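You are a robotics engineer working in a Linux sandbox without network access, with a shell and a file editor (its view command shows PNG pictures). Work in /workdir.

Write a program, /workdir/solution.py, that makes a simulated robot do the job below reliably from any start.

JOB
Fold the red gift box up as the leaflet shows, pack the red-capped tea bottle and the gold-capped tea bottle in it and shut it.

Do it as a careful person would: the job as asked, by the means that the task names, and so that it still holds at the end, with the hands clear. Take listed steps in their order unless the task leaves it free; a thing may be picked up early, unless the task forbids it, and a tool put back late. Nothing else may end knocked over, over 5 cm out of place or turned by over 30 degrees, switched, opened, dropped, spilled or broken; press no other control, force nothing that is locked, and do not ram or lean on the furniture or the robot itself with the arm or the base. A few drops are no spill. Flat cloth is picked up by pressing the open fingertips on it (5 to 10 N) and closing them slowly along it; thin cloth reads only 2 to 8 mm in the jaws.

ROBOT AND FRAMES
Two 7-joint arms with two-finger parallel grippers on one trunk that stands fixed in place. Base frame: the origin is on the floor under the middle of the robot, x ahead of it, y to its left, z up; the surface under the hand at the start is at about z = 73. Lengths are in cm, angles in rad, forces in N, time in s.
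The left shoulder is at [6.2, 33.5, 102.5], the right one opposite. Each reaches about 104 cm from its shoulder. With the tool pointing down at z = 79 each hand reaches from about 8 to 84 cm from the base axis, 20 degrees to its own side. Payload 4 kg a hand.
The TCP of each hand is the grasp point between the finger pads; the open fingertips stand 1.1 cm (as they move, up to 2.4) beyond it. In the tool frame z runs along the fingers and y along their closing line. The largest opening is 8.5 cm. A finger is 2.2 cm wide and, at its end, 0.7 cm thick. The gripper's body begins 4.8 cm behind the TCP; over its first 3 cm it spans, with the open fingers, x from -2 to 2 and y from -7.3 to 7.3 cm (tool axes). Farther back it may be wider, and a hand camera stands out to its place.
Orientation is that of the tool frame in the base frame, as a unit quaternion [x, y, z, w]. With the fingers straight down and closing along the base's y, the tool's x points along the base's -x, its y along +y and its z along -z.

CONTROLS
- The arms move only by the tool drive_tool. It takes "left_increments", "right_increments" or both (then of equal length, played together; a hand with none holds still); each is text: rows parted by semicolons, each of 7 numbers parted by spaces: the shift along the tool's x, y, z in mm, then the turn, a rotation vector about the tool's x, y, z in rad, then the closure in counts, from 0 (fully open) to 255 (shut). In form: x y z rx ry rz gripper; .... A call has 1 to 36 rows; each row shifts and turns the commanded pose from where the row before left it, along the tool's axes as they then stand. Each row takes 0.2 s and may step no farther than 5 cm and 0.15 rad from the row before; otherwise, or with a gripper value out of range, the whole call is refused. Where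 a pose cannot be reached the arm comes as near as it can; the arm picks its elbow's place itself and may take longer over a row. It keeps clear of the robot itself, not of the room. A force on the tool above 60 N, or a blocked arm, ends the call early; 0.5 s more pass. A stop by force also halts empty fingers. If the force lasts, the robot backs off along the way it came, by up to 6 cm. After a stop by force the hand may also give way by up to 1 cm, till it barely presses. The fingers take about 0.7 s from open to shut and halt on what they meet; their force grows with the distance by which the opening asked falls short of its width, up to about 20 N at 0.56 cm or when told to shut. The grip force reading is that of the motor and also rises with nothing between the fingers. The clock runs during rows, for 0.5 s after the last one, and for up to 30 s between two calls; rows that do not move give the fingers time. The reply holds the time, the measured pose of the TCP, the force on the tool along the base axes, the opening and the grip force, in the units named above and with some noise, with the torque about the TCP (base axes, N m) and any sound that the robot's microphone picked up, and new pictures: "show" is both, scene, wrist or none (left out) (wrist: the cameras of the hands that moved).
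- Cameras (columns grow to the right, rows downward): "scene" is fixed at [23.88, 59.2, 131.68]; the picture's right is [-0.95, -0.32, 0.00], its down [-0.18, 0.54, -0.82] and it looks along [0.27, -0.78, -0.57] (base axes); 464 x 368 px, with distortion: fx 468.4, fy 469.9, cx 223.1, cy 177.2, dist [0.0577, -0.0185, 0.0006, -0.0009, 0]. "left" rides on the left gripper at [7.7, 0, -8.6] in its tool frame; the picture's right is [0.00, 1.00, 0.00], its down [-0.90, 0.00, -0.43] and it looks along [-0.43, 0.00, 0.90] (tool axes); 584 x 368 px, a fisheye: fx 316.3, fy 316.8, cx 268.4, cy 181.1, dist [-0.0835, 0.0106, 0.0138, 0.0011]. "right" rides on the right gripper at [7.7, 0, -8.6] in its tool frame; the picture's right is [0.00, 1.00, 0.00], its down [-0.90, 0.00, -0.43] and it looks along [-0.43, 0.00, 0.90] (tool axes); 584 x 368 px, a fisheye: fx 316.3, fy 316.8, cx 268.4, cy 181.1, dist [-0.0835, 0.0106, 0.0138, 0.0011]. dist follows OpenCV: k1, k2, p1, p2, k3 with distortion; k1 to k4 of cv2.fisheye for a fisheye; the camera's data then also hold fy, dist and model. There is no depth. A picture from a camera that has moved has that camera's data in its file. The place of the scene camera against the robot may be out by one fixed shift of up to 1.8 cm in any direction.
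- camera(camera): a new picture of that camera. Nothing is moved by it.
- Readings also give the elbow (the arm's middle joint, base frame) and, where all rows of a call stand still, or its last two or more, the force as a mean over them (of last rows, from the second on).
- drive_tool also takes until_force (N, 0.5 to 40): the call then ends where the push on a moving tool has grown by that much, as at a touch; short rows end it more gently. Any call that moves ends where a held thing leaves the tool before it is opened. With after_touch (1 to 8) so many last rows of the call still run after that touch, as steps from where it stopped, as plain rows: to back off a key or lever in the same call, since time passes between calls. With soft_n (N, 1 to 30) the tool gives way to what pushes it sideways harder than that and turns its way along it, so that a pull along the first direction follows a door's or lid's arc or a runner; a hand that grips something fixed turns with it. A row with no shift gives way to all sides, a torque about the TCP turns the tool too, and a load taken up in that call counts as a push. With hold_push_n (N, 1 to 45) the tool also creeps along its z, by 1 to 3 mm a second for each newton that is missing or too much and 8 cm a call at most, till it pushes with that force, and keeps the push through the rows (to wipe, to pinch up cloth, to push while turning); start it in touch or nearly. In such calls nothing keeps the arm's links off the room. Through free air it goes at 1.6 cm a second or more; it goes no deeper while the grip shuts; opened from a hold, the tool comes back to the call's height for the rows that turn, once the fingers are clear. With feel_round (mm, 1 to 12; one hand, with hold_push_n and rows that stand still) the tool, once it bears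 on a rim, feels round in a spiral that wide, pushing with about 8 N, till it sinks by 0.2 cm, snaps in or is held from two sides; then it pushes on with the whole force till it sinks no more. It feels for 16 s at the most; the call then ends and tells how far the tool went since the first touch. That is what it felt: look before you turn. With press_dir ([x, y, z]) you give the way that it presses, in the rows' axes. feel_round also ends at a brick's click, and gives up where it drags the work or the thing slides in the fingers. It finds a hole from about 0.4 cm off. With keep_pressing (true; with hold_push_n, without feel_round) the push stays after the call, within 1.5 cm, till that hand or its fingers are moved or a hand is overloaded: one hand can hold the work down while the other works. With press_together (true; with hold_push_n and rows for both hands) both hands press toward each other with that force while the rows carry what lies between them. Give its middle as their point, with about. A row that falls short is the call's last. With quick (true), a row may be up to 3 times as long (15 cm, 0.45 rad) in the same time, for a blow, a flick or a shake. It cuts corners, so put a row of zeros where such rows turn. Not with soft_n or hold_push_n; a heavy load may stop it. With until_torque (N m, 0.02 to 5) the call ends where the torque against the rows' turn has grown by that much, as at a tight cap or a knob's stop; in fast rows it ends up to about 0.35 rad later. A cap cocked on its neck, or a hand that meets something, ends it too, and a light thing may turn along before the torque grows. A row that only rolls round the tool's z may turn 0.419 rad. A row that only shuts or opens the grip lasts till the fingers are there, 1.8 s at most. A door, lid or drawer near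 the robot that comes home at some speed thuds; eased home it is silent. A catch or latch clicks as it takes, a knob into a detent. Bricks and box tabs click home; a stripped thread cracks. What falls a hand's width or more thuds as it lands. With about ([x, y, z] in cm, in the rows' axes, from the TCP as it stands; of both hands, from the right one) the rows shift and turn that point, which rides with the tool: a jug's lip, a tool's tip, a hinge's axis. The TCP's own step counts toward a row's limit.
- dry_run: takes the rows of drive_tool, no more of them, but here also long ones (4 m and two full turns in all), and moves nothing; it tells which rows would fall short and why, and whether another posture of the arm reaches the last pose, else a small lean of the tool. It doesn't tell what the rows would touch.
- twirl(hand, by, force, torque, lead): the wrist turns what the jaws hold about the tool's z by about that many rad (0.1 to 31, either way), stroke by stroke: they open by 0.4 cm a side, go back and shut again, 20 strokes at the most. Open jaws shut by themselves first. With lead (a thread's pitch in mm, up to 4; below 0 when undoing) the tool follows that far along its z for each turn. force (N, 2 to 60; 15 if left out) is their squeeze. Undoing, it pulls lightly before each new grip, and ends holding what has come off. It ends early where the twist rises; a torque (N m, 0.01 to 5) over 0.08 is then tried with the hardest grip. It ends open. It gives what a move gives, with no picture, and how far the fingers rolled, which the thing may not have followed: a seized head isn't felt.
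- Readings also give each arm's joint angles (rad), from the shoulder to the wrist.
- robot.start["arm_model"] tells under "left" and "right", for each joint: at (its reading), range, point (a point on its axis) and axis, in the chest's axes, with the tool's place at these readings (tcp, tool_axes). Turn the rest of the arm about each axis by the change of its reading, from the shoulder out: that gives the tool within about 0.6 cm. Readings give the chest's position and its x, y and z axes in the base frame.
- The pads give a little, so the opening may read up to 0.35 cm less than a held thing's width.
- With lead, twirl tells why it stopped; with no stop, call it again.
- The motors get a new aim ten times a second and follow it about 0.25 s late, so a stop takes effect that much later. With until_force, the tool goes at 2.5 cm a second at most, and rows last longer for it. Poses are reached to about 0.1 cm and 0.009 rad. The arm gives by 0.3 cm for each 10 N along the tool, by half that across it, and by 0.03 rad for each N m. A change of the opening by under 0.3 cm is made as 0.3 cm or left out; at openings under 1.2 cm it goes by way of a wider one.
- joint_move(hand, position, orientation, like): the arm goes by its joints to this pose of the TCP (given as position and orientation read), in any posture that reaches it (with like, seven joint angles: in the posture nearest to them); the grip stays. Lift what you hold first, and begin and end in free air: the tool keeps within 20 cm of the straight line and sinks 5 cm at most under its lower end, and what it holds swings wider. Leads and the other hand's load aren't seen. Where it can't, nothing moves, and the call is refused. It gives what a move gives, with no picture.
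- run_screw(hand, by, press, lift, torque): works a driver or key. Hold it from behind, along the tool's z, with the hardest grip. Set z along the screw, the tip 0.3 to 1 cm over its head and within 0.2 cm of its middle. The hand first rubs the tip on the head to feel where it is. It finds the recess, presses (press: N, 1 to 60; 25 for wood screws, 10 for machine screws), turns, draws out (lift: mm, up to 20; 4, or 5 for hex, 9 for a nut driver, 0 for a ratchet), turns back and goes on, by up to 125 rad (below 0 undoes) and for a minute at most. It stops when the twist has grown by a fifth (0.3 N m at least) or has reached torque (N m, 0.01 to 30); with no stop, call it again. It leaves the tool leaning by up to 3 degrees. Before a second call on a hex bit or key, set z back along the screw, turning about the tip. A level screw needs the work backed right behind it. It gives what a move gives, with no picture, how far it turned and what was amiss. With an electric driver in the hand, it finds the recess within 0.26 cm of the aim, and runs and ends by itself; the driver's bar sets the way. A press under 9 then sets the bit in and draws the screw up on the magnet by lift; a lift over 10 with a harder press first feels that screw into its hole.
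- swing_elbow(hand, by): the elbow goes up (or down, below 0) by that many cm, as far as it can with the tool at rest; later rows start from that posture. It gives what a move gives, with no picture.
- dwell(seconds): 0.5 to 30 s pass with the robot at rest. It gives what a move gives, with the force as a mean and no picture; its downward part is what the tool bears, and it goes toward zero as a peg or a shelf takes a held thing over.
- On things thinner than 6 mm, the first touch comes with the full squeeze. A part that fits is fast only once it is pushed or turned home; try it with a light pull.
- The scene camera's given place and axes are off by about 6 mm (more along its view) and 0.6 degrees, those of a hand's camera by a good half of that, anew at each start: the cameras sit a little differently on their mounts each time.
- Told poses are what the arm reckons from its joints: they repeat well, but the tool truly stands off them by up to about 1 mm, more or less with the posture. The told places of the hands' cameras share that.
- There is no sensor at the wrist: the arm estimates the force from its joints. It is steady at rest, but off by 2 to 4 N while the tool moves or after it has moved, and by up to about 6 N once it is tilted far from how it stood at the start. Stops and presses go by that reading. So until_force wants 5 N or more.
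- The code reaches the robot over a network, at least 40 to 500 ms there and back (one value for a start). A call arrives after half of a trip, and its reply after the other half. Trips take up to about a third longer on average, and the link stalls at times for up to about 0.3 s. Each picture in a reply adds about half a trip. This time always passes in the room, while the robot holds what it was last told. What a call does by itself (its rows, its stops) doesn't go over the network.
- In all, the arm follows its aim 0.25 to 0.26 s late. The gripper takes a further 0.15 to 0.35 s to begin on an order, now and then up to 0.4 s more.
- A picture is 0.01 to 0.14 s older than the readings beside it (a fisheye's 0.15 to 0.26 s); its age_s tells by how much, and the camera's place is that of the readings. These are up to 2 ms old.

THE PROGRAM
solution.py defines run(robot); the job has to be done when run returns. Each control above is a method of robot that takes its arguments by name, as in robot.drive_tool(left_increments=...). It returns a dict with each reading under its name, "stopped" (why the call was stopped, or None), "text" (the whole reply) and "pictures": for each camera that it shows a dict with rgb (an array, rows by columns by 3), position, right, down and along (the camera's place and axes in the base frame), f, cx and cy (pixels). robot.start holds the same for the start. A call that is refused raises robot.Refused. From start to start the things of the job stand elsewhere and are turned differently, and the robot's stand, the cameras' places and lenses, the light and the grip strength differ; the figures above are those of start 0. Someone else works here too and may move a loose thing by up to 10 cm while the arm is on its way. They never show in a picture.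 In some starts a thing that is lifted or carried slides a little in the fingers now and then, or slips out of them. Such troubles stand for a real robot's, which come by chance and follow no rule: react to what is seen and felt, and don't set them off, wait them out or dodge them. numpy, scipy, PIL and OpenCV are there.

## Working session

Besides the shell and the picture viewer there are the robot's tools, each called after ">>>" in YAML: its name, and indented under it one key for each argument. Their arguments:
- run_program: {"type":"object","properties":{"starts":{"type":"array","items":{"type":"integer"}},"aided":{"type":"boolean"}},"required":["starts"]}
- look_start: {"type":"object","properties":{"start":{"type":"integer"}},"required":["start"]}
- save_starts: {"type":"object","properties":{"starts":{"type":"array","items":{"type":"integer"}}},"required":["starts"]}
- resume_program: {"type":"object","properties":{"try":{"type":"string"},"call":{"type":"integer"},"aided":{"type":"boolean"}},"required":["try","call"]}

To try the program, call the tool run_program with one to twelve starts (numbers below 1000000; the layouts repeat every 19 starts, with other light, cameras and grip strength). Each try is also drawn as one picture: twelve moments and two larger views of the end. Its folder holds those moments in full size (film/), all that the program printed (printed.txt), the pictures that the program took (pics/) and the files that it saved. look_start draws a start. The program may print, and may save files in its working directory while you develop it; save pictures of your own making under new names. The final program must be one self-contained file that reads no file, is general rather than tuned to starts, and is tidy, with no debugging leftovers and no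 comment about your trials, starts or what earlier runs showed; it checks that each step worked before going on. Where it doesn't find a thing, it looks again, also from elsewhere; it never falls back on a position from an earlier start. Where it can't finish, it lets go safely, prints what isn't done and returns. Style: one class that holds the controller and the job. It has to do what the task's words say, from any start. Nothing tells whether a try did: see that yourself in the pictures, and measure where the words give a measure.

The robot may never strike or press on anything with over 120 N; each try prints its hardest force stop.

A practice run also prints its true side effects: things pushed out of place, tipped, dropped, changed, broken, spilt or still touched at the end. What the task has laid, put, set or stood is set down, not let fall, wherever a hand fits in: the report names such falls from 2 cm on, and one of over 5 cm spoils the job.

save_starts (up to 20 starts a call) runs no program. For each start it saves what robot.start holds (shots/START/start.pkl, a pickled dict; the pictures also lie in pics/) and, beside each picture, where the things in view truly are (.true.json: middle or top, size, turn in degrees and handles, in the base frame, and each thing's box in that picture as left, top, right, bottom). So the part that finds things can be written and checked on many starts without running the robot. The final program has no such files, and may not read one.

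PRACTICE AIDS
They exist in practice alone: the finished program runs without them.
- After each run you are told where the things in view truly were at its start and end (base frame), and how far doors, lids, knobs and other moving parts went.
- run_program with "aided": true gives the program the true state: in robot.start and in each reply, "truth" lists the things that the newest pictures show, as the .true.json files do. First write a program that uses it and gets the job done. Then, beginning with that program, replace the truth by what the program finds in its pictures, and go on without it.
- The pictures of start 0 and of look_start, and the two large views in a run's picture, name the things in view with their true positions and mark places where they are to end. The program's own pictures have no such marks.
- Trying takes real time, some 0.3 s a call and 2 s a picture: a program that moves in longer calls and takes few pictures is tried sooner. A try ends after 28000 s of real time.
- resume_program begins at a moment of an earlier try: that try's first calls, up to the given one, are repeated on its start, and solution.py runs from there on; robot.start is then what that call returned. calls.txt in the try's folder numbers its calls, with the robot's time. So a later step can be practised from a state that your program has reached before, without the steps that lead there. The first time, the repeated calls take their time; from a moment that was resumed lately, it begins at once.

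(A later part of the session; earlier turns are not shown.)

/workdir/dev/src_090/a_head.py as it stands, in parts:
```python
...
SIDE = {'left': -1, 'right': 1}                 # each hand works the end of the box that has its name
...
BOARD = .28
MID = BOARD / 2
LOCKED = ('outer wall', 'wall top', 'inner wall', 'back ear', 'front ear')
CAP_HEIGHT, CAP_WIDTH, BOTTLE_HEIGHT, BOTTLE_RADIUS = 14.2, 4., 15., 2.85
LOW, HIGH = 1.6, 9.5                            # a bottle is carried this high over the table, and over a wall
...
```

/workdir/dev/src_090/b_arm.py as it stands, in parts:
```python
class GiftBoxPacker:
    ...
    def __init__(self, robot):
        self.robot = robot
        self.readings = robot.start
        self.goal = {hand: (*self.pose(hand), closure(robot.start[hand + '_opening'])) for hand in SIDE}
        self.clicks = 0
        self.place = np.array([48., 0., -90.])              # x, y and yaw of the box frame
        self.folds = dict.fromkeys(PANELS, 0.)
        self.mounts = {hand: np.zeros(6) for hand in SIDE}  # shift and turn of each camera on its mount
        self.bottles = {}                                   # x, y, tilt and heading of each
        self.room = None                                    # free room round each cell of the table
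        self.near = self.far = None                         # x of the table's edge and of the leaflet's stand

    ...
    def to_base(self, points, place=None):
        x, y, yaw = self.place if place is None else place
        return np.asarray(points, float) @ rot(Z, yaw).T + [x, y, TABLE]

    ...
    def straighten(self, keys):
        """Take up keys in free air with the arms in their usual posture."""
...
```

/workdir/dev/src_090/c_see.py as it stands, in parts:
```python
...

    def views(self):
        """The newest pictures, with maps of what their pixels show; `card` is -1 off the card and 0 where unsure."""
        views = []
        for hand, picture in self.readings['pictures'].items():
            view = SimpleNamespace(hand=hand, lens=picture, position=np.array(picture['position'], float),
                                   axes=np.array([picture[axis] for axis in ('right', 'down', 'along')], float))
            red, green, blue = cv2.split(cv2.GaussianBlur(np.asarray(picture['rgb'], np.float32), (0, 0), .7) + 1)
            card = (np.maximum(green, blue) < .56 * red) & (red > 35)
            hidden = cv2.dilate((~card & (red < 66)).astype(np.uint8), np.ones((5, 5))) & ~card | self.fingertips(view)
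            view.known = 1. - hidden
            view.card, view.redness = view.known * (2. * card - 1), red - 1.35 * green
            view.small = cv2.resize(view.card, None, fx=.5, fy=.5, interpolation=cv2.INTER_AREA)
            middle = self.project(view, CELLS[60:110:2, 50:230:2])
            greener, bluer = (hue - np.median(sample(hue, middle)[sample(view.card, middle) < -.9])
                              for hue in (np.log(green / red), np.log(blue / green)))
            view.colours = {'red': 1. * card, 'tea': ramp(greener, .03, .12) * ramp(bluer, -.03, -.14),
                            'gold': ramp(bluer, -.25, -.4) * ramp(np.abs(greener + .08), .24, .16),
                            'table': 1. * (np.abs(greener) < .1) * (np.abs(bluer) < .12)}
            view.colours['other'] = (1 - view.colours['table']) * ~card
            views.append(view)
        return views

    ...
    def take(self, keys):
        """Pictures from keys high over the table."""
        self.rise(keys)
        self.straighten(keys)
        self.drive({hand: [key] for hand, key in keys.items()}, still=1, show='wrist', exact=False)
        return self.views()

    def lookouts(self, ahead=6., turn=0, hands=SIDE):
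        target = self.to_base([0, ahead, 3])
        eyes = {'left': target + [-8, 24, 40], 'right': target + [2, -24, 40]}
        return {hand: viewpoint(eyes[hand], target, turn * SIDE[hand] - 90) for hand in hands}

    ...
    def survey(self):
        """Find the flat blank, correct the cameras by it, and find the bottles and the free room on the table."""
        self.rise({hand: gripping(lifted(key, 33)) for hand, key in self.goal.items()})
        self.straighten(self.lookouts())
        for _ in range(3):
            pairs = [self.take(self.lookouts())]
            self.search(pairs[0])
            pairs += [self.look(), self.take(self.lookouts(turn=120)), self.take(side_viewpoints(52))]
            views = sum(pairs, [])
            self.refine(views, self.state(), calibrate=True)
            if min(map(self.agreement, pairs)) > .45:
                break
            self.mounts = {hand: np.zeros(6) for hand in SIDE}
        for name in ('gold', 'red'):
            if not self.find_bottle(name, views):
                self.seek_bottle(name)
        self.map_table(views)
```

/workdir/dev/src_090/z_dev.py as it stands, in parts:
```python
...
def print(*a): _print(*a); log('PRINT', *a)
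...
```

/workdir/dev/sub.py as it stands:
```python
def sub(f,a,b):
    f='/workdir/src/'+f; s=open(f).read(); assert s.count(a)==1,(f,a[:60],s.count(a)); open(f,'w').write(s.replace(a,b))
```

>>> save_starts:
  starts: [5060,5061,5062,5063,5064,5065,5066,5067,5068,5069,5070,5071,5072,5073,5074,5075,5076,5077,5078,5079]

```text
shots/5060: start.pkl, pics/000_scene.true.json, pics/000_right.true.json, pics/000_left.true.json
shots/5061: start.pkl, pics/000_scene.true.json, pics/000_right.true.json, pics/000_left.true.json
shots/5062: start.pkl, pics/000_scene.true.json, pics/000_right.true.json, pics/000_left.true.json
shots/5063: start.pkl, pics/000_scene.true.json, pics/000_right.true.json, pics/000_left.true.json
shots/5064: start.pkl, pics/000_scene.true.json, pics/000_right.true.json, pics/000_left.true.json
shots/5065: start.pkl, pics/000_scene.true.json, pics/000_right.true.json, pics/000_left.true.json
shots/5066: start.pkl, pics/000_scene.true.json, pics/000_right.true.json, pics/000_left.true.json
shots/5067: start.pkl, pics/000_scene.true.json, pics/000_right.true.json, pics/000_left.true.json
shots/5068: start.pkl, pics/000_scene.true.json, pics/000_right.true.json, pics/000_left.true.json
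shots/5069: start.pkl, pics/000_scene.true.json, pics/000_right.true.json, pics/000_left.true.json
shots/5070: start.pkl, pics/000_scene.true.json, pics/000_right.true.json, pics/000_left.true.json
shots/5071: start.pkl, pics/000_scene.true.json, pics/000_right.true.json, pics/000_left.true.json
shots/5072: start.pkl, pics/000_scene.true.json, pics/000_right.true.json, pics/000_left.true.json
shots/5073: start.pkl, pics/000_scene.true.json, pics/000_right.true.json, pics/000_left.true.json
shots/5074: start.pkl, pics/000_scene.true.json, pics/000_right.true.json, pics/000_left.true.json
shots/5075: start.pkl, pics/000_scene.true.json, pics/000_right.true.json, pics/000_left.true.json
shots/5076: start.pkl, pics/000_scene.true.json, pics/000_right.true.json, pics/000_left.true.json
shots/5077: start.pkl, pics/000_scene.true.json, pics/000_right.true.json, pics/000_left.true.json
shots/5078: start.pkl, pics/000_scene.true.json, pics/000_right.true.json, pics/000_left.true.json
shots/5079: start.pkl, pics/000_scene.true.json, pics/000_right.true.json, pics/000_left.true.json
```

>>> save_starts:
  starts: [5080,5081,5082,5083,5084,5085,5086,5087,5088,5089,5090,5091,5092,5093,5094,5095,5096,5097,5098,5099]

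```text
shots/5080: start.pkl, pics/000_scene.true.json, pics/000_right.true.json, pics/000_left.true.json
shots/5081: start.pkl, pics/000_scene.true.json, pics/000_right.true.json, pics/000_left.true.json
shots/5082: start.pkl, pics/000_scene.true.json, pics/000_right.true.json, pics/000_left.true.json
shots/5083: start.pkl, pics/000_scene.true.json, pics/000_right.true.json, pics/000_left.true.json
shots/5084: start.pkl, pics/000_scene.true.json, pics/000_right.true.json, pics/000_left.true.json
shots/5085: start.pkl, pics/000_scene.true.json, pics/000_right.true.json, pics/000_left.true.json
shots/5086: start.pkl, pics/000_scene.true.json, pics/000_right.true.json, pics/000_left.true.json
shots/5087: start.pkl, pics/000_scene.true.json, pics/000_right.true.json, pics/000_left.true.json
shots/5088: start.pkl, pics/000_scene.true.json, pics/000_right.true.json, pics/000_left.true.json
shots/5089: start.pkl, pics/000_scene.true.json, pics/000_right.true.json, pics/000_left.true.json
shots/5090: start.pkl, pics/000_scene.true.json, pics/000_right.true.json, pics/000_left.true.json
shots/5091: start.pkl, pics/000_scene.true.json, pics/000_right.true.json, pics/000_left.true.json
shots/5092: start.pkl, pics/000_scene.true.json, pics/000_right.true.json, pics/000_left.true.json
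shots/5093: start.pkl, pics/000_scene.true.json, pics/000_right.true.json, pics/000_left.true.json
shots/5094: start.pkl, pics/000_scene.true.json, pics/000_right.true.json, pics/000_left.true.json
shots/5095: start.pkl, pics/000_scene.true.json, pics/000_right.true.json, pics/000_left.true.json
shots/5096: start.pkl, pics/000_scene.true.json, pics/000_right.true.json, pics/000_left.true.json
shots/5097: start.pkl, pics/000_scene.true.json, pics/000_right.true.json, pics/000_left.true.json
shots/5098: start.pkl, pics/000_scene.true.json, pics/000_right.true.json, pics/000_left.true.json
shots/5099: start.pkl, pics/000_scene.true.json, pics/000_right.true.json, pics/000_left.true.json
```

```bash
cd /workdir; python3 dev/cast.py; cat dev/lay.py | head -30
```

```text
282 n hand card(g/r b/r) table(g/r b/r) cardR tableR dG dB
[[ -1.03  -1.26  -0.35  -0.81 126.    87.    -0.81  -0.73]
 [ -1.    -1.22  -0.33  -0.75 136.   122.24  -0.71  -0.54]
 [ -0.95  -1.15  -0.28  -0.7  151.   139.    -0.68  -0.49]
 [ -0.9   -1.06  -0.24  -0.61 172.   158.    -0.66  -0.46]
 [ -0.85  -0.96  -0.19  -0.51 199.   184.    -0.64  -0.42]
 [ -0.82  -0.92  -0.16  -0.46 216.   200.38  -0.64  -0.39]
 [ -0.51  -0.46   0.15  -0.03 230.   215.    -0.63  -0.38]]
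[[5091.      1.     -1.03   -1.24   -0.35   -0.76  180.    169.     -0.68   -0.48]
 [1008.      0.     -1.     -1.22   -0.34   -0.81  163.    149.     -0.66   -0.41]
 [5083.      0.     -1.     -1.26   -0.34   -0.77  187.    181.     -0.66   -0.49]]
[[5021.      1.     -0.81   -0.92   -0.16   -0.45  203.    184.     -0.65   -0.47]
 [5026.      1.     -0.81   -0.93   -0.16   -0.47  167.    158.     -0.66   -0.46]
 [  13.      1.     -0.94   -1.12   -0.15   -0.43  166.     98.     -0.78   -0.7 ]
 [5007.      1.     -0.96   -1.11   -0.15   -0.38  164.    107.     -0.81   -0.73]
 [1010.      1.     -0.81   -0.91   -0.14   -0.46  166.    157.     -0.66   -0.45]
 [1003.      1.     -0.51   -0.46    0.15   -0.03  131.    119.     -0.65   -0.42]]
[[1005.      1.     -0.88   -1.02   -0.24   -0.59  228.    211.     -0.64   -0.43]
 [5008.      1.     -0.91   -1.16   -0.27   -0.74  156.    151.     -0.63   -0.42]
 [5018.      0.     -0.92   -1.1    -0.29   -0.72  189.    174.     -0.63   -0.38]
 [1012.      0.     -0.87   -1.06   -0.24   -0.68  203.    188.     -0.63   -0.38]]
import json,numpy as np,cv2
from PIL import Image
EDGE=[20,26,29,27.5,29,29,25,30.5,25.5,31,33.5,35,25,36,27,35,24.5,29,29.5]
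half=[(0,-13.35),(13.3,-13.2),(15.5,-11.6),(15.5,-6.9),(16.3,-6.75),(23.55,-6.1),(23.55,6.1),(16.3,6.75),(15.5,6.9),(15.5,11.6),(13.3,13),(8.5,13.4),(10,14.1),(12.4,16.4),(14.1,19.2),(14.1,23.8),(8.5,25.9),(7.95,31.2),(6.6,32.5),(0,32.5)]
OUT=np.array(half+[(-a,b) for a,b in half[::-1]])
def things(n):
    th={}
    for c in ['scene','left','right']:
        for t in json.load(open('/workdir/shots/%d/pics/000_%s.true.json'%(n,c)))['things']: th[t['name']]=t
    return th
if __name__=='__main__':
    ims=[]
    for n in range(19):
        th=things(n); im=np.full((230,300,3),255,np.uint8); k=2.2
        P=lambda x,y:(int(150-y*k),int(225-x*k))
        cv2.line(im,P(EDGE[n],70),P(EDGE[n],-70),(120,80,0),1); cv2.rectangle(im,P(0,30),P(16,-30),(150,150,150),-1)
        b=th['red gift box']; a=np.radians(b['yaw']); R=np.array([[np.cos(a),-np.sin(a)],[np.sin(a),np.cos(a)]])
        cv2.fillPoly(im,[np.array([P(*p) for p in OUT@R.T+b['centre'][:2]])],(220,90,90))
        for nm,t in th.items():
            if 'gift' in nm or 'cap'==nm[-3:] or 'centre' not in t or 'size' not in t: continue
            a=np.radians(t['yaw']); R=np.array([[np.cos(a),-np.sin(a)],[np.sin(a),np.cos(a)]]); s=np.array(t['size'][:2])/2
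            cv2.fillPoly(im,[np.array([P(*p) for p in (np.array([[1,1],[1,-1],[-1,-1],[-1,1]])*s)@R.T+t['centre'][:2]])],(0,160,0) if 'tea bottle' in nm else (0,0,200))
        cv2.putText(im,str(n),(3,15),0,.6,(0,0,0),1); cv2.rectangle(im,(0,0),(299,229),(0,0,0),1); ims.append(im)
        print(n,EDGE[n],b['centre'][:2],b['yaw'],th['red-capped tea bottle']['centre'][:2],th['gold-capped tea bottle']['centre'][:2],[ (k,t['centre'][:2]) for k,t in th.items() if 'leaf' in k or 'stand' in k])
    ims.append(ims[0]*0); Image.fromarray(np.vstack([np.hstack(ims[i:i+5]) for i in range(0,20,5)])).save('/workdir/pics/lay.png')
```

```bash
cd /workdir; cat > dev/outl.py <<'E'
import glob,cv2,numpy as np
seen={}
for f in glob.glob('shots/*/pics/000_*.png')+glob.glob('runs/*/pics/000_*.png'):
    d=f.split('/')[1]
    if 'resum' in d or 'from' in d: continue
    try: n=int(d.split('start')[-1])
    except: continue
    c=f.split('_')[-1][:-4]
    if (n,c) in seen: continue
    im=cv2.imread(f)[...,::-1].astype(np.float32)
    g=im.mean(2); roi=(slice(10,200),slice(100,400))
    hp=g-cv2.GaussianBlur(g,(0,0),1.0)
    grain=np.median(np.abs(hp[roi]))
    gr=np.hypot(cv2.Sobel(g,5,1,0),cv2.Sobel(g,5,0,1)); gb=cv2.GaussianBlur(g,(0,0),2); gr2=np.hypot(cv2.Sobel(gb,5,1,0),cv2.Sobel(gb,5,0,1))
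    sharp=np.percentile(gr,99.5)/np.percentile(gr2,99.5)
    m=im[roi].reshape(-1,3).mean(0)
    seen[n,c]=(f,m[0],np.log(m[1]/m[0]),np.log(m[2]/m[0]),grain,sharp,(im[roi]>253).any(-1).mean())
np.set_printoptions(precision=2,suppress=True,linewidth=160)
for cams in (('scene',),('left','right')):
    K=[k for k in seen if k[1] in cams]; A=np.array([seen[k][1:] for k in K])
    print(cams,len(K)); print(np.percentile(A,[0,1,5,50,95,99,100],axis=0))
    for j,nm in enumerate('R gr br grain sharp sat'.split()):
        o=A[:,j].argsort(); print(nm,[(K[i],round(float(A[i,j]),2)) for i in (*o[:3],*o[-3:])])
E
python3 dev/outl.py; ls runs | tail -30 | tr '\n' ' '
```

```text
('scene',) 136
[[100.11  -0.39  -0.66   0.65   2.33   0.  ]
 [104.74  -0.36  -0.63   0.68   2.35   0.  ]
 [111.82  -0.33  -0.6    0.71   2.38   0.  ]
 [132.03  -0.2   -0.39   1.1    2.67   0.  ]
 [159.76  -0.06  -0.21   1.75   3.05   0.01]
 [169.31  -0.03  -0.13   1.81   3.2    0.03]
 [171.53  -0.02  -0.1    1.87   3.22   0.04]]
R [((17, 'scene'), 100.11), ((5071, 'scene'), 104.46), ((16, 'scene'), 105.25), ((5061, 'scene'), 169.23), ((5044, 'scene'), 169.36), ((5042, 'scene'), 171.53)]
gr [((5015, 'scene'), -0.39), ((5060, 'scene'), -0.36), ((5009, 'scene'), -0.36), ((5043, 'scene'), -0.03), ((14, 'scene'), -0.02), ((5052, 'scene'), -0.02)]
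br [((104, 'scene'), -0.66), ((5060, 'scene'), -0.64), ((873, 'scene'), -0.63), ((14, 'scene'), -0.14), ((5043, 'scene'), -0.12), ((5052, 'scene'), -0.1)]
grain [((5072, 'scene'), 0.65), ((5005, 'scene'), 0.67), ((17, 'scene'), 0.68), ((1009, 'scene'), 1.79), ((5021, 'scene'), 1.82), ((1008, 'scene'), 1.87)]
sharp [((5045, 'scene'), 2.33), ((5067, 'scene'), 2.34), ((5012, 'scene'), 2.36), ((5086, 'scene'), 3.19), ((5035, 'scene'), 3.21), ((1008, 'scene'), 3.22)]
sat [((5058, 'scene'), 0.0), ((5090, 'scene'), 0.0), ((5018, 'scene'), 0.0), ((5072, 'scene'), 0.02), ((5042, 'scene'), 0.03), ((5097, 'scene'), 0.04)]
('left', 'right') 272
[[118.48  -0.72  -1.07   0.25   1.66   0.  ]
 [123.89  -0.66  -1.     0.35   1.73   0.  ]
 [136.75  -0.62  -0.94   0.39   1.81   0.  ]
 [164.35  -0.46  -0.77   0.67   2.15   0.  ]
 [212.69  -0.05  -0.18   1.16   2.52   0.01]
 [232.79   0.01  -0.05   1.28   2.62   0.22]
 [242.66   0.04  -0.03   1.32   2.68   0.82]]
R [((5056, 'right'), 118.48), ((5062, 'right'), 121.03), ((5071, 'right'), 122.66), ((5082, 'right'), 235.55), ((9, 'right'), 241.57), ((5044, 'right'), 242.66)]
gr [((1008, 'right'), -0.72), ((5042, 'left'), -0.72), ((5070, 'left'), -0.69), ((3, 'right'), 0.02), ((5045, 'right'), 0.03), ((1010, 'right'), 0.04)]
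br [((1008, 'right'), -1.07), ((5083, 'left'), -1.03), ((1008, 'left'), -1.01), ((3, 'right'), -0.05), ((1010, 'right'), -0.04), ((5045, 'right'), -0.03)]
grain [((9, 'right'), 0.25), ((5044, 'right'), 0.29), ((5016, 'right'), 0.35), ((813, 'right'), 1.3), ((16, 'right'), 1.3), ((5067, 'left'), 1.32)]
sharp [((9, 'right'), 1.66), ((5049, 'left'), 1.72), ((893, 'right'), 1.72), ((5036, 'left'), 2.63), ((5047, 'left'), 2.63), ((2, 'left'), 2.68)]
sat [((1004, 'right'), 0.0), ((1004, 'left'), 0.0), ((1003, 'right'), 0.0), ((5082, 'right'), 0.35), ((9, 'right'), 0.79), ((5044, 'right'), 0.82)]
088_start5 088_start8 088_start813 088_start873 088_start893 089_start813 090_start10 090_start104 090_start12 090_start14 090_start21 090_start3 090_start4 090_start5 090_start6 090_start7 090_start813 090_start873 091_start1001 091_start1002 091_start1003 091_start1004 091_start1005 091_start1006 091_start1007 091_start1008 091_start1009 091_start1010 091_start1011 091_start1012 
```

```bash
cd /workdir; cat > dev/bal.py <<'E'
import glob,cv2,numpy as np,sys
np.set_printoptions(precision=2,suppress=True,linewidth=160)
def col(f):
    p=cv2.blur(cv2.imread(f)[...,::-1].astype(np.float32),(5,5)).reshape(-1,3)
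    r=(p[:,1]+20)/(p[:,0]+20)
    c=np.median(p[r<np.percentile(r,6)],axis=0)
    return np.array([c[0],*np.log(c[1:]/c[0]),(r<np.percentile(r,3)+.12).mean()])
A=[]
for d in sorted(glob.glob('runs/0[789]*')):
    for h in ('left','right'):
        fs=sorted(glob.glob(d+'/pics/*_%s.png'%h))
        if len(fs)>2 and fs[1].split('/')[-1][:3]<'015' and fs[0].split('/')[-1][:3]=='000': A.append(col(fs[1]))
A=np.array(A); print(len(A)); print(np.percentile(A,[0,2,10,50,90,98,100],axis=0))
for d,h in (('091_start1003','right'),('091_start1003','left'),('091_start1001','right'),('091_start1010','right'),('091_start1008','left')):
    B=np.array([col(f) for f in sorted(glob.glob('runs/%s/pics/*_%s.png'%(d,h)))]); B=B[B[:,3]>.07][:26]
    print(d,h); print(B[:,0].round().astype(int)); print(B[:,1]); print(B[:,2])
E
python3 dev/bal.py
```

```text
72
[[129.72  -1.04  -1.29   0.13]
 [148.54  -1.    -1.26   0.14]
 [154.01  -0.97  -1.22   0.18]
 [175.94  -0.94  -1.1    0.2 ]
 [208.06  -0.89  -1.     0.22]
 [219.1   -0.85  -0.95   0.23]
 [226.56  -0.54  -0.5    0.23]]
091_start1003 right
[130 130 117 115 126 126 118 123 125 125 135 136]
[-0.56 -0.54 -0.53 -0.53 -0.53 -0.53 -0.53 -0.53 -0.52 -0.52 -0.51 -0.55]
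[-0.52 -0.5  -0.49 -0.49 -0.48 -0.48 -0.48 -0.48 -0.48 -0.47 -0.47 -0.51]
091_start1003 left
[191 187 213]
[-0.91 -0.9  -0.89]
[-1.09 -1.07 -1.07]
091_start1001 right
[180 192 188 191 165 183 180 179 179 180 191 190 184 182 149 179 138 166 159 156 160 145 160 140 144 160]
[-0.98 -0.97 -0.98 -0.98 -0.99 -0.99 -0.97 -0.97 -0.98 -0.98 -0.98 -0.98 -0.98 -0.99 -1.05 -0.99 -1.09 -1.   -1.02 -1.01 -1.04 -1.02 -1.01 -0.78 -1.19 -1.2 ]
[-1.15 -1.15 -1.16 -1.17 -1.17 -1.17 -1.15 -1.15 -1.16 -1.17 -1.16 -1.16 -1.16 -1.17 -1.25 -1.16 -1.29 -1.18 -1.21 -1.19 -1.23 -1.21 -1.19 -1.07 -1.42 -1.42]
091_start1010 right
[165 159 167 165 159 165 156 170 164 165 149 163 151 113 142 117 144 142 147 145 149 129 146 136 140 107]
[-0.85 -0.85 -0.85 -0.84 -0.86 -0.84 -0.85 -0.84 -0.85 -0.86 -0.86 -0.86 -0.87 -0.97 -0.87 -0.96 -0.87 -0.9  -0.88 -0.91 -0.88 -0.9  -1.05 -1.06 -1.   -0.97]
[-0.95 -0.95 -0.96 -0.94 -0.96 -0.94 -0.95 -0.94 -0.95 -0.96 -0.96 -0.95 -0.98 -1.1  -0.96 -1.08 -0.96 -1.01 -0.98 -1.02 -0.98 -1.01 -1.21 -1.22 -1.15 -1.12]
091_start1008 left
[156 162 162 162 153 152 152 153 161 141 159 138 148 138 163 124 140 136 130 139 141 121 141 128 142 126]
[-1.05 -1.04 -1.04 -1.04 -1.03 -1.04 -1.04 -1.04 -1.03 -1.04 -1.04 -1.08 -1.04 -1.07 -1.04 -1.11 -1.08 -1.11 -1.1  -1.09 -1.08 -1.14 -1.09 -1.12 -1.08 -1.12]
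[-1.31 -1.29 -1.28 -1.3  -1.28 -1.29 -1.29 -1.28 -1.28 -1.3  -1.28 -1.34 -1.29 -1.32 -1.28 -1.39 -1.34 -1.39 -1.37 -1.36 -1.34 -1.42 -1.35 -1.39 -1.34 -1.39]
```

```bash
cd /workdir; cat > /tmp/e.py <<'E'
import sys; sys.path.insert(0,'dev')
from sub import sub
sub('a_head.py',"""MID = BOARD / 2
""","""MID = BOARD / 2
CARD_COLOUR = np.float32([176, 69, 59])
""")
sub('b_arm.py',"""        self.bottles = {}  ""","""        self.gains = dict.fromkeys(SIDE, 1)                 # factors for each camera's red, green and blue
        self.bottles = {}  """)
sub('c_see.py',"""    def views(self):
""",'''    def balance(self):
        """Take out each camera's colour cast, going by the card, which is the reddest part of the newest pictures."""
        for hand, picture in self.readings['pictures'].items():
            pixels = cv2.blur(np.asarray(picture['rgb'], np.float32), (5, 5)).reshape(-1, 3) + 1
            paleness = (pixels[:, 1] + 20) / (pixels[:, 0] + 20)
            self.gains[hand] = CARD_COLOUR / np.median(pixels[paleness <= np.percentile(paleness, 6)], axis=0)

    def views(self):
''')
sub('c_see.py',"""            red, green, blue = cv2.split(cv2.GaussianBlur(np.asarray(picture['rgb'], np.float32), (0, 0), .7) + 1)
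""","""            image = cv2.GaussianBlur(np.asarray(picture['rgb'], np.float32), (0, 0), .7) + 1
            red, green, blue = cv2.split(image * self.gains[hand])
""")
sub('c_see.py',"""        self.straighten(self.lookouts())
        for _ in range(3):
""","""        self.straighten(self.lookouts())
        self.take(self.lookouts())
        self.balance()
        for _ in range(3):
""")
sub('c_see.py',"""        target = self.to_base([0, ahead, 3])
""","""        target = np.clip(self.to_base([0, ahead, 3]), [25, -35, 0], [70, 35, np.inf])
""")
E
python3 /tmp/e.py; cat src/z_dev.py; dev/mk.sh src/z_dev.py; cat runs/091_start1009/printed.txt runs/091_start1012/printed.txt runs/091_start1010/printed.txt
```

```text
import sys, pickle, traceback
np.set_printoptions(precision=2, suppress=True, linewidth=200)
SHORT = {'red gift box ': '', 'lid wing': 'wing', ' flap': ''}
ABBR = {'left ': 'L', 'right ': 'R', 'front ': 'f', 'back ': 'b', 'outer wall': 'out', 'inner wall': 'in', 'wall top': 'top'}
def log(*a):
    with open('log.txt', 'a') as f: _print(*a, file=f)
def abbr(n):
    for a, b in ABBR.items(): n = n.replace(a, b)
    return n
class Tap:
    """logs each call"""
    def __init__(s, robot): s.r = robot; s.start = robot.start; s.Refused = robot.Refused; s.n = 0; s.job = None; s.seen = {}; s.true = {}; s.take(robot.start)
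    def take(s, r):
        for t in r.get('truth') or []:
            n = t['name']
            for a, b in SHORT.items(): n = n.replace(a, b)
            s.true[n] = t
    def changes(s):
        out = []
        for n, t in s.true.items():
            if 'now' in t and n in PANELS:
                if abs(t['now'] - s.seen.get(n, 0)) > 1.4: out.append('%s=%.0f' % (abbr(n), t['now'])); s.seen[n] = t['now']
            elif n == 'red gift box' or n.endswith('tea bottle'):
                x = np.array([*t['centre'], t['yaw'] / 5 if 'box' in n else 0, t['tilt'] / 5])
                if np.abs(x - s.seen.get(n, 0)).max() > .15:
                    out.append('%s@%.1f,%.1f,%s%s' % ('' if 'box' in n else n[:3], *t['centre'][:2], '%.0f' % t['yaw'] if 'box' in n else '%.1f' % t['centre'][2], ' t%.0f' % t['tilt'] if t['tilt'] > .5 else '')); s.seen[n] = x
        return ' '.join(sorted(out))
    def call(s, name, **kw):
        where = [f for f in traceback.extract_stack()[:-2] if f.name not in ('play', 'drive', 'move', '<lambda>', 'astride', 'wait', 'note', 'grip')][-1]
        try: r = getattr(s.r, name)(**kw)
        except s.r.Refused as e: log('   ! refused', name, e); raise
        s.n += 1; s.take(r); s.clock = r.get('clock', getattr(s, 'clock', 0)); j = s.job; B = rot(Z, j.place[2]); parts = []
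        for h in SIDE:
            if h + '_increments' in kw or kw.get('hand') == h:
                R = Rotation.from_quat(r[h + '_orientation']).as_matrix(); o = r[h + '_opening']
                tip = B.T @ (np.array(r[h + '_position']) + R[:, 2] * overhang(o) - j.to_base([0, 0, 0])); q = np.array(r[h + '_joint angles'])
                lim = np.array([3.05, 2.2, 3.05, 2.53, 3.05, 2.04, 3.05]) - np.abs(q)
                parts.append('%s(%.1f %.1f %.1f) F(%.0f %.0f %.0f)%s%s%s' % (h[0].upper(), *tip, *B.T @ r[h + '_contact_force'], ' o%.2f' % o if .1 < o < 8.3 else '', ' J%d=%.2f' % (lim.argmin() + 1, q[lim.argmin()]) if lim.min() < .2 else '', ' elb%.0f' % r[h + '_elbow'][2] if r[h + '_elbow'][2] < 100 else ''))
        log('[%d %.0fs] %s:%d' % (s.n, r.get('clock', s.clock), where.name, where.lineno), *parts, '|', s.changes())
        for l in r['text'].split('\n'):
            if l.strip() and not l.startswith(('left_', 'right_', 'clock', 'chest', 'left joints allow', 'right joints allow', 'stops so far', 'hardest press')): log('   !', l[:250])
        return r
    def drive_tool(s, **kw): return s.call('drive_tool', **kw)
    def joint_move(s, **kw): return s.call('joint_move', **kw)
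    def dwell(s, **kw): return s.call('dwell', **kw)
    def camera(s, **kw): return s.call('camera', **kw)
    def swing_elbow(s, **kw): return s.call('swing_elbow', **kw)
class Dev(GiftBoxPacker):
    def __init__(s, robot):
        super().__init__(Tap(robot)); s.robot.job = s; s.records = []
    def record(s, kind, **kw):
        s.records.append(dict(kind=kind, n=s.robot.n, hands=list(s.readings['pictures']), true=dict(s.robot.true), place=s.place.copy(), folds=dict(s.folds), mounts=dict(s.mounts), bottles=dict(s.bottles),
                              readings={k: v for k, v in s.readings.items() if k.endswith(('_position', '_orientation', '_opening'))}, **kw))
        with open('records.pkl', 'wb') as f: pickle.dump(s.records, f)
    def truth(s):
        T = s.robot.true
        if 'red gift box' not in T: return s.place, s.folds
        b = T['red gift box']
        return np.array([*b['centre'][:2], b['yaw']], float), {n: T[n]['now'] if n in T and 'now' in T[n] else s.folds[n] for n in PANELS}
    def views(s):
        s.record('views'); return super().views()
    def locate(s, views, expected):
        s.record('look', expected=dict(expected)); super().locate(views, expected); p, f = s.truth(); e = s.place - p
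        log('    V box %.1f,%.1f,%.1f err %.2f %.2f %.1f agree %.2f' % (*s.place, e[0], e[1], wrap(e[2]), s.agreement(views)), *['%s=%.0f(%.0f)' % (abbr(n), s.folds[n], f[n]) for n in PANELS if n in expected and len(expected) < 4 or abs(f[n] - s.folds[n]) > 10 or 'outer' in n and n in expected])
    def check_unmoved(s, views):
        score, state = s.fit_place(views, s.state())
        log('    V hover shift %.2f gain %.3f' % (np.linalg.norm(s.model(state) - s.model(s.state()), axis=1).mean(), score / max(s.match(views, s.state()), 1)))
        super().check_unmoved(views)
    def map_table(s, views):
        super().map_table(views); log('    V table', s.near, s.far, s.mounts)
    def fit_bottle(s, name, views, centre, reach, lying):
        r = super().fit_bottle(name, views, centre, reach, lying); t = s.robot.true.get(name + '-capped tea bottle')
        log('    V bottle', name, '%.2f' % r[0], r[1], t and 'err %.2f' % np.linalg.norm(r[1][:2] - t['centre'][:2])); return r
_print = print
def print(*a): _print(*a); log('PRINT', *a)
def run(robot):
    job = Dev(robot)
    try: job.run()
    except Exception as e: log(traceback.format_exc()); _print('CRASH', repr(e)[:150])
    log('END', job.robot.changes())
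1343 solution.py
While trying to lock the left end: the inner wall is stuck between the fingers.
While trying to lock the left end: a pose was out of reach.
While trying to pack the gold-capped bottle: a pose was out of reach.
The box is folded up, packed with both bottles and shut.
While trying to lock the right end: the inner wall is stuck between the fingers.
The box is folded up, packed with both bottles and shut.
While trying to pack the red-capped bottle: stopped in row 4 (left hand): the held thing left the tool; the commanded pose is now the measured one.
The box is folded up, packed with both bottles and shut.
```

View /workdir/runs/091_start1009/film.png

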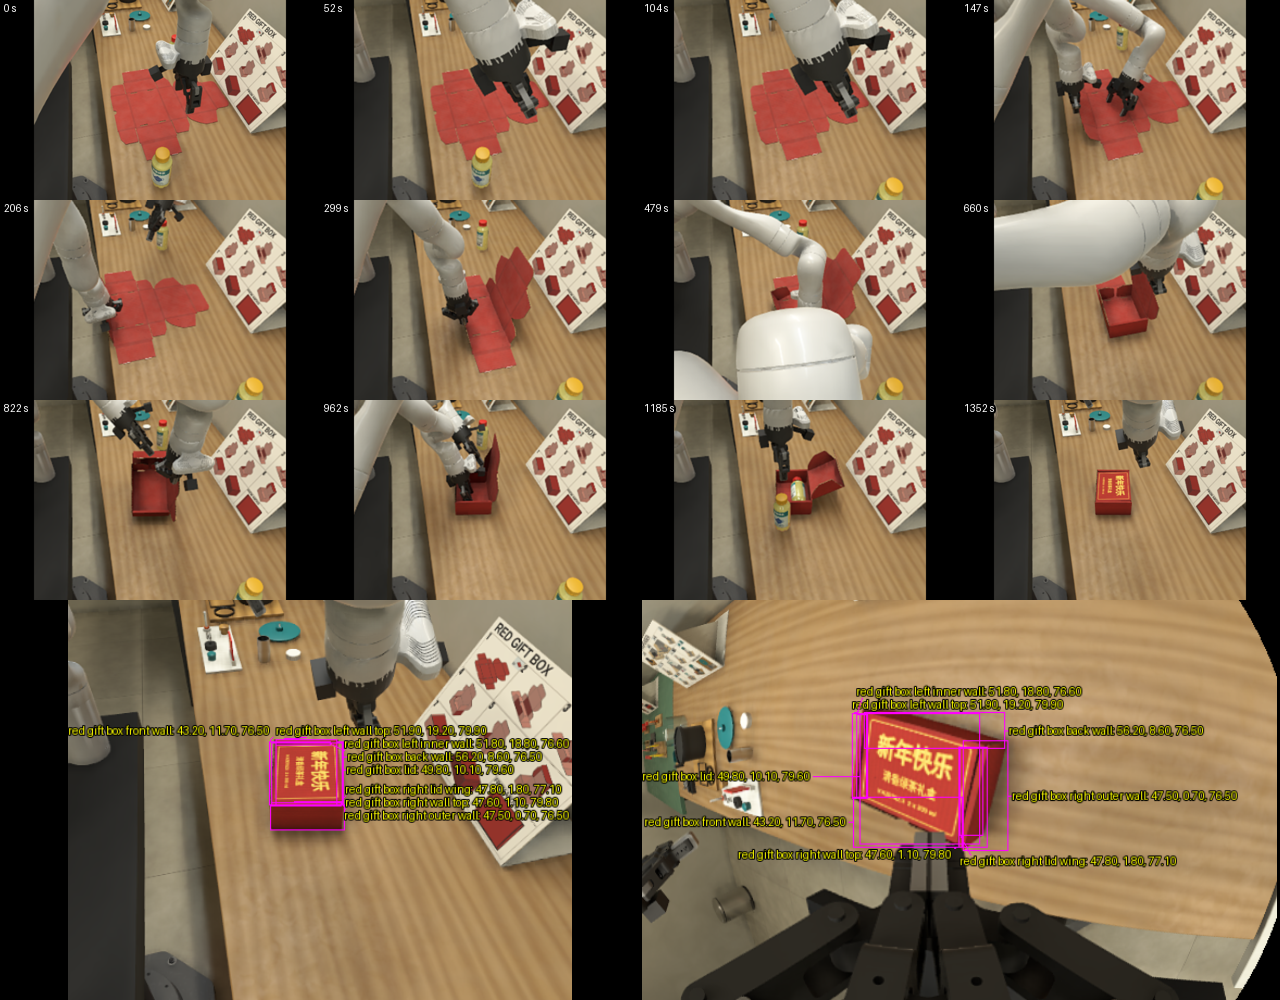

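>>> run_program:
  starts: [1003,1009,1012,1010]
  aided: true

```text
start 1003: the program ran to its end; ended at 1107 s after 465 calls; force stops 0; side effects: none; picture: runs/097_start1003/film.png
truly, at the start (base frame, cm): red gift box middle [49.3, -1.0, 73.1], turned -120.0 degrees; red-capped tea bottle middle [52.1, 32.2, 80.3], turned 71.0 degrees; red gift box inside top [49.7, -1.2, 73.3], turned -120.0 degrees; gold-capped tea bottle middle [56.6, -32.2, 80.3], turned 78.0 degrees; red bottle cap middle [52.1, 32.2, 87.2], turned 71.0 degrees; gold bottle cap middle [56.6, -32.2, 87.2], turned 78.0 degrees; red gift box right back ear middle [51.7, -16.7, 73.1], turned to 0.0 degrees (shut 90.0, open 0.0); red gift box right lid wing middle [61.1, -20.7, 73.1], turned to 0.0 degrees (shut 90.0, open 0.0); red gift box right outer wall middle [42.8, -12.2, 73.1], turned to 0.0 degrees (shut 90.0, open 0.0); red gift box right wall top middle [40.9, -15.4, 73.1], turned to 0.0 degrees (shut 90.0, open 0.0); red gift box right inner wall middle [39.1, -18.5, 73.1], turned to 0.0 degrees (shut 90.0, open 0.0); red gift box back wall middle [58.0, -6.1, 73.1], turned to -0.0 degrees (shut 90.0, open 0.0); red gift box left front ear middle [47.0, 14.6, 73.1], turned to -0.0 degrees (shut 90.0, open 0.0); red gift box lid middle [66.6, -11.1, 73.1], turned to -0.0 degrees (shut 90.0, open 0.0); red gift box left inner wall middle [59.6, 16.5, 73.1], turned to 0.0 degrees (shut 90.0, open 0.0); red gift box left wall top middle [57.8, 13.4, 73.1], turned to 0.0 degrees (shut 90.0, open 0.0)
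truly, at the end (base frame, cm): red gift box left wall top middle [51.4, 9.2, 79.8], turned to 92.9 degrees (shut 90.0, open 0.0); red gift box right wall top middle [50.6, -9.4, 79.9], turned to 87.9 degrees (shut 90.0, open 0.0); red gift box left lid wing middle [51.3, 8.4, 77.1], turned to 89.1 degrees (shut 90.0, open 0.0); red gift box left outer wall middle [51.4, 9.5, 76.5], turned to 89.6 degrees (shut 90.0, open 0.0); red gift box left inner wall middle [51.4, 8.8, 76.5], turned to 86.5 degrees (shut 90.0, open 0.0); red gift box right lid wing middle [50.6, -8.7, 77.1], turned to 89.1 degrees (shut 90.0, open 0.0); red gift box right outer wall middle [50.6, -9.8, 76.5], turned to 89.6 degrees (shut 90.0, open 0.0); red gift box right inner wall middle [50.6, -9.1, 76.6], turned to 91.5 degrees (shut 90.0, open 0.0); red gift box lid middle [51.0, -0.1, 79.6], turned to 90.9 degrees (shut 90.0, open 0.0); red gift box front wall middle [44.2, 0.2, 76.5], turned to 89.2 degrees (shut 90.0, open 0.0); red gift box back wall middle [57.6, -0.4, 76.5], turned to 91.1 degrees (shut 90.0, open 0.0)
truly, parts that move: red gift box right back ear turns from 90 (shut) to 0 (open) degrees: 0 at the start, -0.4 to 146.5 on the way, 89.6 at the end; red gift box right lid wing turns from 90 (shut) to 0 (open) degrees: 0 at the start, -3 to 146.7 on the way, 89.1 at the end; red gift box right outer wall turns from 90 (shut) to 0 (open) degrees: 0 at the start, -0.1 to 90.5 on the way, 89.6 at the end; red gift box right wall top turns from 90 (shut) to 0 (open) degrees: 0 at the start, 0 to 89.2 on the way, 87.9 at the end; red gift box right inner wall turns from 90 (shut) to 0 (open) degrees: 0 at the start, 0 to 154.6 on the way, 91.5 at the end; red gift box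 back wall turns from 90 (shut) to 0 (open) degrees: -0 at the start, -0.2 to 134.5 on the way, 91.1 at the end; red gift box left front ear turns from 90 (shut) to 0 (open) degrees: -0 at the start, -0 to 151.8 on the way, 89.6 at the end; red gift box lid turns from 90 (shut) to 0 (open) degrees: -0 at the start, -107.7 to 90.9 on the way, 90.9 at the end
The box is folded up, packed with both bottles and shut.

start 1009: the program ran to its end; ended at 1268 s after 465 calls; force stops 0; side effects: none; picture: runs/097_start1009/film.png
truly, at the start (base frame, cm): red gift box middle [46.3, 5.5, 73.1], turned -88.0 degrees; red-capped tea bottle middle [64.8, 30.3, 80.3], turned 122.0 degrees; red gift box inside top [46.7, 5.5, 73.3], turned -88.0 degrees; gold-capped tea bottle middle [43.6, -25.8, 80.3], turned -37.0 degrees; gold bottle cap middle [43.6, -25.8, 87.2], turned -37.0 degrees; red tasting sign middle [42.0, 67.0, 77.4], turned -90.0 degrees; tap button middle [36.5, 68.7, 74.8], turned -90.0 degrees; tap collar middle [36.8, 75.0, 74.5], turned -90.0 degrees; red gift box right inner wall middle [46.9, -14.9, 73.1], turned to 0.0 degrees (shut 90.0, open 0.0); red gift box right wall top middle [46.8, -11.2, 73.1], turned to 0.0 degrees (shut 90.0, open 0.0); drying board middle [39.0, 75.5, 74.2], turned -90.0 degrees; red gift box right outer wall middle [46.6, -7.5, 73.1], turned to 0.0 degrees (shut 90.0, open 0.0); ice tube middle [51.0, 66.5, 76.3], turned -90.0 degrees; red gift box right back ear middle [56.5, -6.6, 73.1], turned to 0.0 degrees (shut 90.0, open 0.0); tap plunger middle [36.8, 86.5, 76.7], turned -90.0 degrees; red gift box right front ear middle [36.7, -7.1, 73.1], turned to -0.0 degrees (shut 90.0,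 open 0.0)
truly, at the end (base frame, cm): red gift box left wall top middle [51.3, 8.8, 79.8], turned to 92.9 degrees (shut 90.0, open 0.0); red gift box right wall top middle [50.8, -9.9, 79.9], turned to 89.1 degrees (shut 90.0, open 0.0); red gift box left lid wing middle [51.3, 8.0, 77.1], turned to 89.1 degrees (shut 90.0, open 0.0); red gift box left outer wall middle [51.4, 9.1, 76.5], turned to 89.6 degrees (shut 90.0, open 0.0); red gift box left inner wall middle [51.3, 8.4, 76.5], turned to 86.4 degrees (shut 90.0, open 0.0); red gift box right lid wing middle [50.8, -9.1, 77.1], turned to 89.1 degrees (shut 90.0, open 0.0); red gift box right outer wall middle [50.8, -10.2, 76.5], turned to 89.6 degrees (shut 90.0, open 0.0); red gift box right inner wall middle [50.8, -9.5, 76.6], turned to 90.3 degrees (shut 90.0, open 0.0); red gift box lid middle [51.1, -0.5, 79.6], turned to 91.0 degrees (shut 90.0, open 0.0); red gift box front wall middle [44.3, -0.3, 76.5], turned to 89.3 degrees (shut 90.0, open 0.0); red gift box back wall middle [57.7, -0.7, 76.5], turned to 91.1 degrees (shut 90.0, open 0.0)
truly, parts that move: red gift box right inner wall turns from 90 (shut) to 0 (open) degrees: 0 at the start, 0 to 154.6 on the way, 90.3 at the end; red gift box right wall top turns from 90 (shut) to 0 (open) degrees: 0 at the start, 0 to 90.8 on the way, 89.1 at the end; red gift box right outer wall turns from 90 (shut) to 0 (open) degrees: 0 at the start, 0 to 90.5 on the way, 89.6 at the end; red gift box right back ear turns from 90 (shut) to 0 (open) degrees: 0 at the start, 0 to 149.4 on the way, 89.6 at the end; red gift box right front ear turns from 90 (shut) to 0 (open) degrees: -0 at the start, -0 to 148.5 on the way, 89.6 at the end; red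 gift box left outer wall turns from 90 (shut) to 0 (open) degrees: 0 at the start, 0 to 90.5 on the way, 89.6 at the end; red gift box left wall top turns from 90 (shut) to 0 (open) degrees: 0 at the start, 0 to 93 on the way, 92.9 at the end; red gift box left front ear turns from 90 (shut) to 0 (open) degrees: -0 at the start, -0 to 150 on the way, 89.6 at the end
The box is folded up, packed with both bottles and shut.

start 1012: the program ran to its end; ended at 1201 s after 474 calls; force stops 0; side effects: none; picture: runs/097_start1012/film.png
truly, at the start (base frame, cm): red gift box middle [44.6, -0.3, 73.1], turned -62.0 degrees; red-capped tea bottle middle [37.5, 29.9, 80.3], turned -120.0 degrees; red gift box inside top [45.0, -0.1, 73.3], turned -62.0 degrees; gold-capped tea bottle middle [44.8, -33.6, 80.3], turned 114.0 degrees; gold bottle cap middle [44.8, -33.6, 87.2], turned 114.0 degrees; red bottle cap middle [37.5, 29.9, 87.2], turned -120.0 degrees; red gift box right inner wall middle [54.3, -18.2, 73.1], turned to 0.0 degrees (shut 90.0, open 0.0); red gift box right wall top middle [52.5, -15.0, 73.1], turned to 0.0 degrees (shut 90.0, open 0.0); red gift box right front ear middle [41.7, -15.9, 73.1], turned to -0.0 degrees (shut 90.0, open 0.0); red gift box right outer wall middle [50.8, -11.8, 73.1], turned to 0.0 degrees (shut 90.0, open 0.0); red gift box left back ear middle [47.5, 15.2, 73.1], turned to 0.0 degrees (shut 90.0, open 0.0); red gift box left outer wall middle [38.4, 11.1, 73.1], turned to 0.0 degrees (shut 90.0, open 0.0); red gift box left wall top middle [36.7, 14.4, 73.1], turned to 0.0 degrees (shut 90.0, open 0.0); red gift box right back ear middle [59.2, -6.4, 73.1], turned to 0.0 degrees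 (shut 90.0, open 0.0); red gift box left inner wall middle [35.0, 17.6, 73.1], turned to 0.0 degrees (shut 90.0, open 0.0); red gift box back wall middle [53.5, 4.5, 73.1], turned to -0.0 degrees (shut 90.0, open 0.0)
truly, at the end (base frame, cm): red gift box left wall top middle [50.9, 9.1, 79.8], turned to 92.9 degrees (shut 90.0, open 0.0); red gift box right wall top middle [50.0, -9.6, 79.9], turned to 88.1 degrees (shut 90.0, open 0.0); red gift box left lid wing middle [50.8, 8.3, 77.1], turned to 89.1 degrees (shut 90.0, open 0.0); red gift box left outer wall middle [50.9, 9.4, 76.5], turned to 89.6 degrees (shut 90.0, open 0.0); red gift box left inner wall middle [50.9, 8.7, 76.5], turned to 86.5 degrees (shut 90.0, open 0.0); red gift box right lid wing middle [50.0, -8.8, 77.1], turned to 89.1 degrees (shut 90.0, open 0.0); red gift box right outer wall middle [50.0, -9.9, 76.5], turned to 89.6 degrees (shut 90.0, open 0.0); red gift box right inner wall middle [50.0, -9.2, 76.6], turned to 91.3 degrees (shut 90.0, open 0.0); red gift box lid middle [50.5, -0.3, 79.6], turned to 90.9 degrees (shut 90.0, open 0.0); red gift box front wall middle [43.7, 0.1, 76.5], turned to 89.3 degrees (shut 90.0, open 0.0); red gift box back wall middle [57.1, -0.6, 76.5], turned to 91.1 degrees (shut 90.0, open 0.0)
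truly, parts that move: red gift box right inner wall turns from 90 (shut) to 0 (open) degrees: 0 at the start, 0 to 154.6 on the way, 91.3 at the end; red gift box right wall top turns from 90 (shut) to 0 (open) degrees: 0 at the start, 0 to 89.6 on the way, 88.1 at the end; red gift box right front ear turns from 90 (shut) to 0 (open) degrees: -0 at the start, -0 to 150 on the way, 89.6 at the end; red gift box right outer wall turns from 90 (shut) to 0 (open) degrees: 0 at the start, -0.1 to 90.5 on the way, 89.6 at the end; red gift box left back ear turns from 90 (shut) to 0 (open) degrees: 0 at the start, -0.3 to 149.6 on the way, 89.6 at the end; red gift box left outer wall turns from 90 (shut) to 0 (open) degrees: 0 at the start, 0 to 90.5 on the way, 89.6 at the end; red gift box left wall top turns from 90 (shut) to 0 (open) degrees: 0 at the start, 0 to 93 on the way, 92.9 at the end; red gift box right back ear turns from 90 (shut) to 0 (open) degrees: 0 at the start, -0.3 to 146.7 on the way, 89.6 at the end
The box is folded up, packed with both bottles and shut.

start 1010: the program ran to its end; ended at 1449 s after 542 calls; force stops 0; side effects: none; picture: runs/097_start1010/film.png
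truly, at the start (base frame, cm): red gift box middle [44.4, 3.2, 73.1], turned -121.0 degrees; red-capped tea bottle middle [58.1, 43.1, 80.3], turned -9.0 degrees; red gift box inside top [44.8, 2.9, 73.3], turned -121.0 degrees; gold-capped tea bottle middle [65.6, -23.6, 80.3], turned -139.0 degrees; red bottle cap middle [58.1, 43.1, 87.2], turned -9.0 degrees; yellow lane tag middle [50.5, -67.7, 75.7], turned -90.0 degrees; tag rack middle [50.5, -76.5, 73.9], turned -90.0 degrees; red gift box left inner wall middle [55.0, 20.5, 73.1], turned to 0.0 degrees (shut 90.0, open 0.0); red gift box left wall top middle [53.1, 17.4, 73.1], turned to 0.0 degrees (shut 90.0, open 0.0); red gift box left front ear middle [42.4, 18.8, 73.1], turned to -0.0 degrees (shut 90.0, open 0.0); red gift box left outer wall middle [51.2, 14.3, 73.1], turned to 0.0 degrees (shut 90.0, open 0.0); red gift box left back ear middle [59.3, 8.5, 73.1], turned to 0.0 degrees (shut 90.0, open 0.0); ice tube middle [51.0, 66.5, 76.3], turned -90.0 degrees; red tasting sign middle [42.0, 67.0, 77.4], turned -90.0 degrees; ice tube cap middle [59.5, 66.5, 73.8], turned -90.0 degrees; red gift box front wall middle [35.9, 8.4, 73.1], turned to 0.0 degrees (shut 90.0, open 0.0)
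truly, at the end (base frame, cm): red gift box left wall top middle [51.3, 8.9, 79.8], turned to 92.8 degrees (shut 90.0, open 0.0); red gift box right wall top middle [50.3, -9.7, 79.9], turned to 89.2 degrees (shut 90.0, open 0.0); red gift box left lid wing middle [51.3, 8.1, 77.1], turned to 89.1 degrees (shut 90.0, open 0.0); red gift box left outer wall middle [51.3, 9.2, 76.5], turned to 89.6 degrees (shut 90.0, open 0.0); red gift box left inner wall middle [51.3, 8.5, 76.5], turned to 86.6 degrees (shut 90.0, open 0.0); red gift box right lid wing middle [50.3, -8.9, 77.1], turned to 89.1 degrees (shut 90.0, open 0.0); red gift box right outer wall middle [50.2, -10.0, 76.5], turned to 89.6 degrees (shut 90.0, open 0.0); red gift box right inner wall middle [50.3, -9.3, 76.6], turned to 90.2 degrees (shut 90.0, open 0.0); red gift box lid middle [50.8, -0.4, 79.6], turned to 90.9 degrees (shut 90.0, open 0.0); red gift box front wall middle [44.1, 0.0, 76.5], turned to 89.2 degrees (shut 90.0, open 0.0); red gift box back wall middle [57.4, -0.8, 76.5], turned to 91.1 degrees (shut 90.0, open 0.0)
truly, parts that move: red gift box left inner wall turns from 90 (shut) to 0 (open) degrees: 0 at the start, 0 to 154.7 on the way, 86.6 at the end; red gift box left wall top turns from 90 (shut) to 0 (open) degrees: 0 at the start, 0 to 94.1 on the way, 92.8 at the end; red gift box left front ear turns from 90 (shut) to 0 (open) degrees: -0 at the start, -1.6 to 151.4 on the way, 89.6 at the end; red gift box left outer wall turns from 90 (shut) to 0 (open) degrees: 0 at the start, 0 to 90.5 on the way, 89.6 at the end; red gift box left back ear turns from 90 (shut) to 0 (open) degrees: 0 at the start, -0.5 to 150.2 on the way, 89.6 at the end; red gift box front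 wall turns from 90 (shut) to 0 (open) degrees: 0 at the start, 0 to 135.2 on the way, 89.2 at the end; red gift box back wall turns from 90 (shut) to 0 (open) degrees: -0 at the start, -0 to 134.6 on the way, 91.1 at the end; red gift box right front ear turns from 90 (shut) to 0 (open) degrees: -0 at the start, -1.6 to 149.2 on the way, 89.6 at the end
While trying to pack the red-capped bottle: stopped in row 5 (left hand): the held thing left the tool; the commanded pose is now the measured one.
The box is folded up, packed with both bottles and shut.
```

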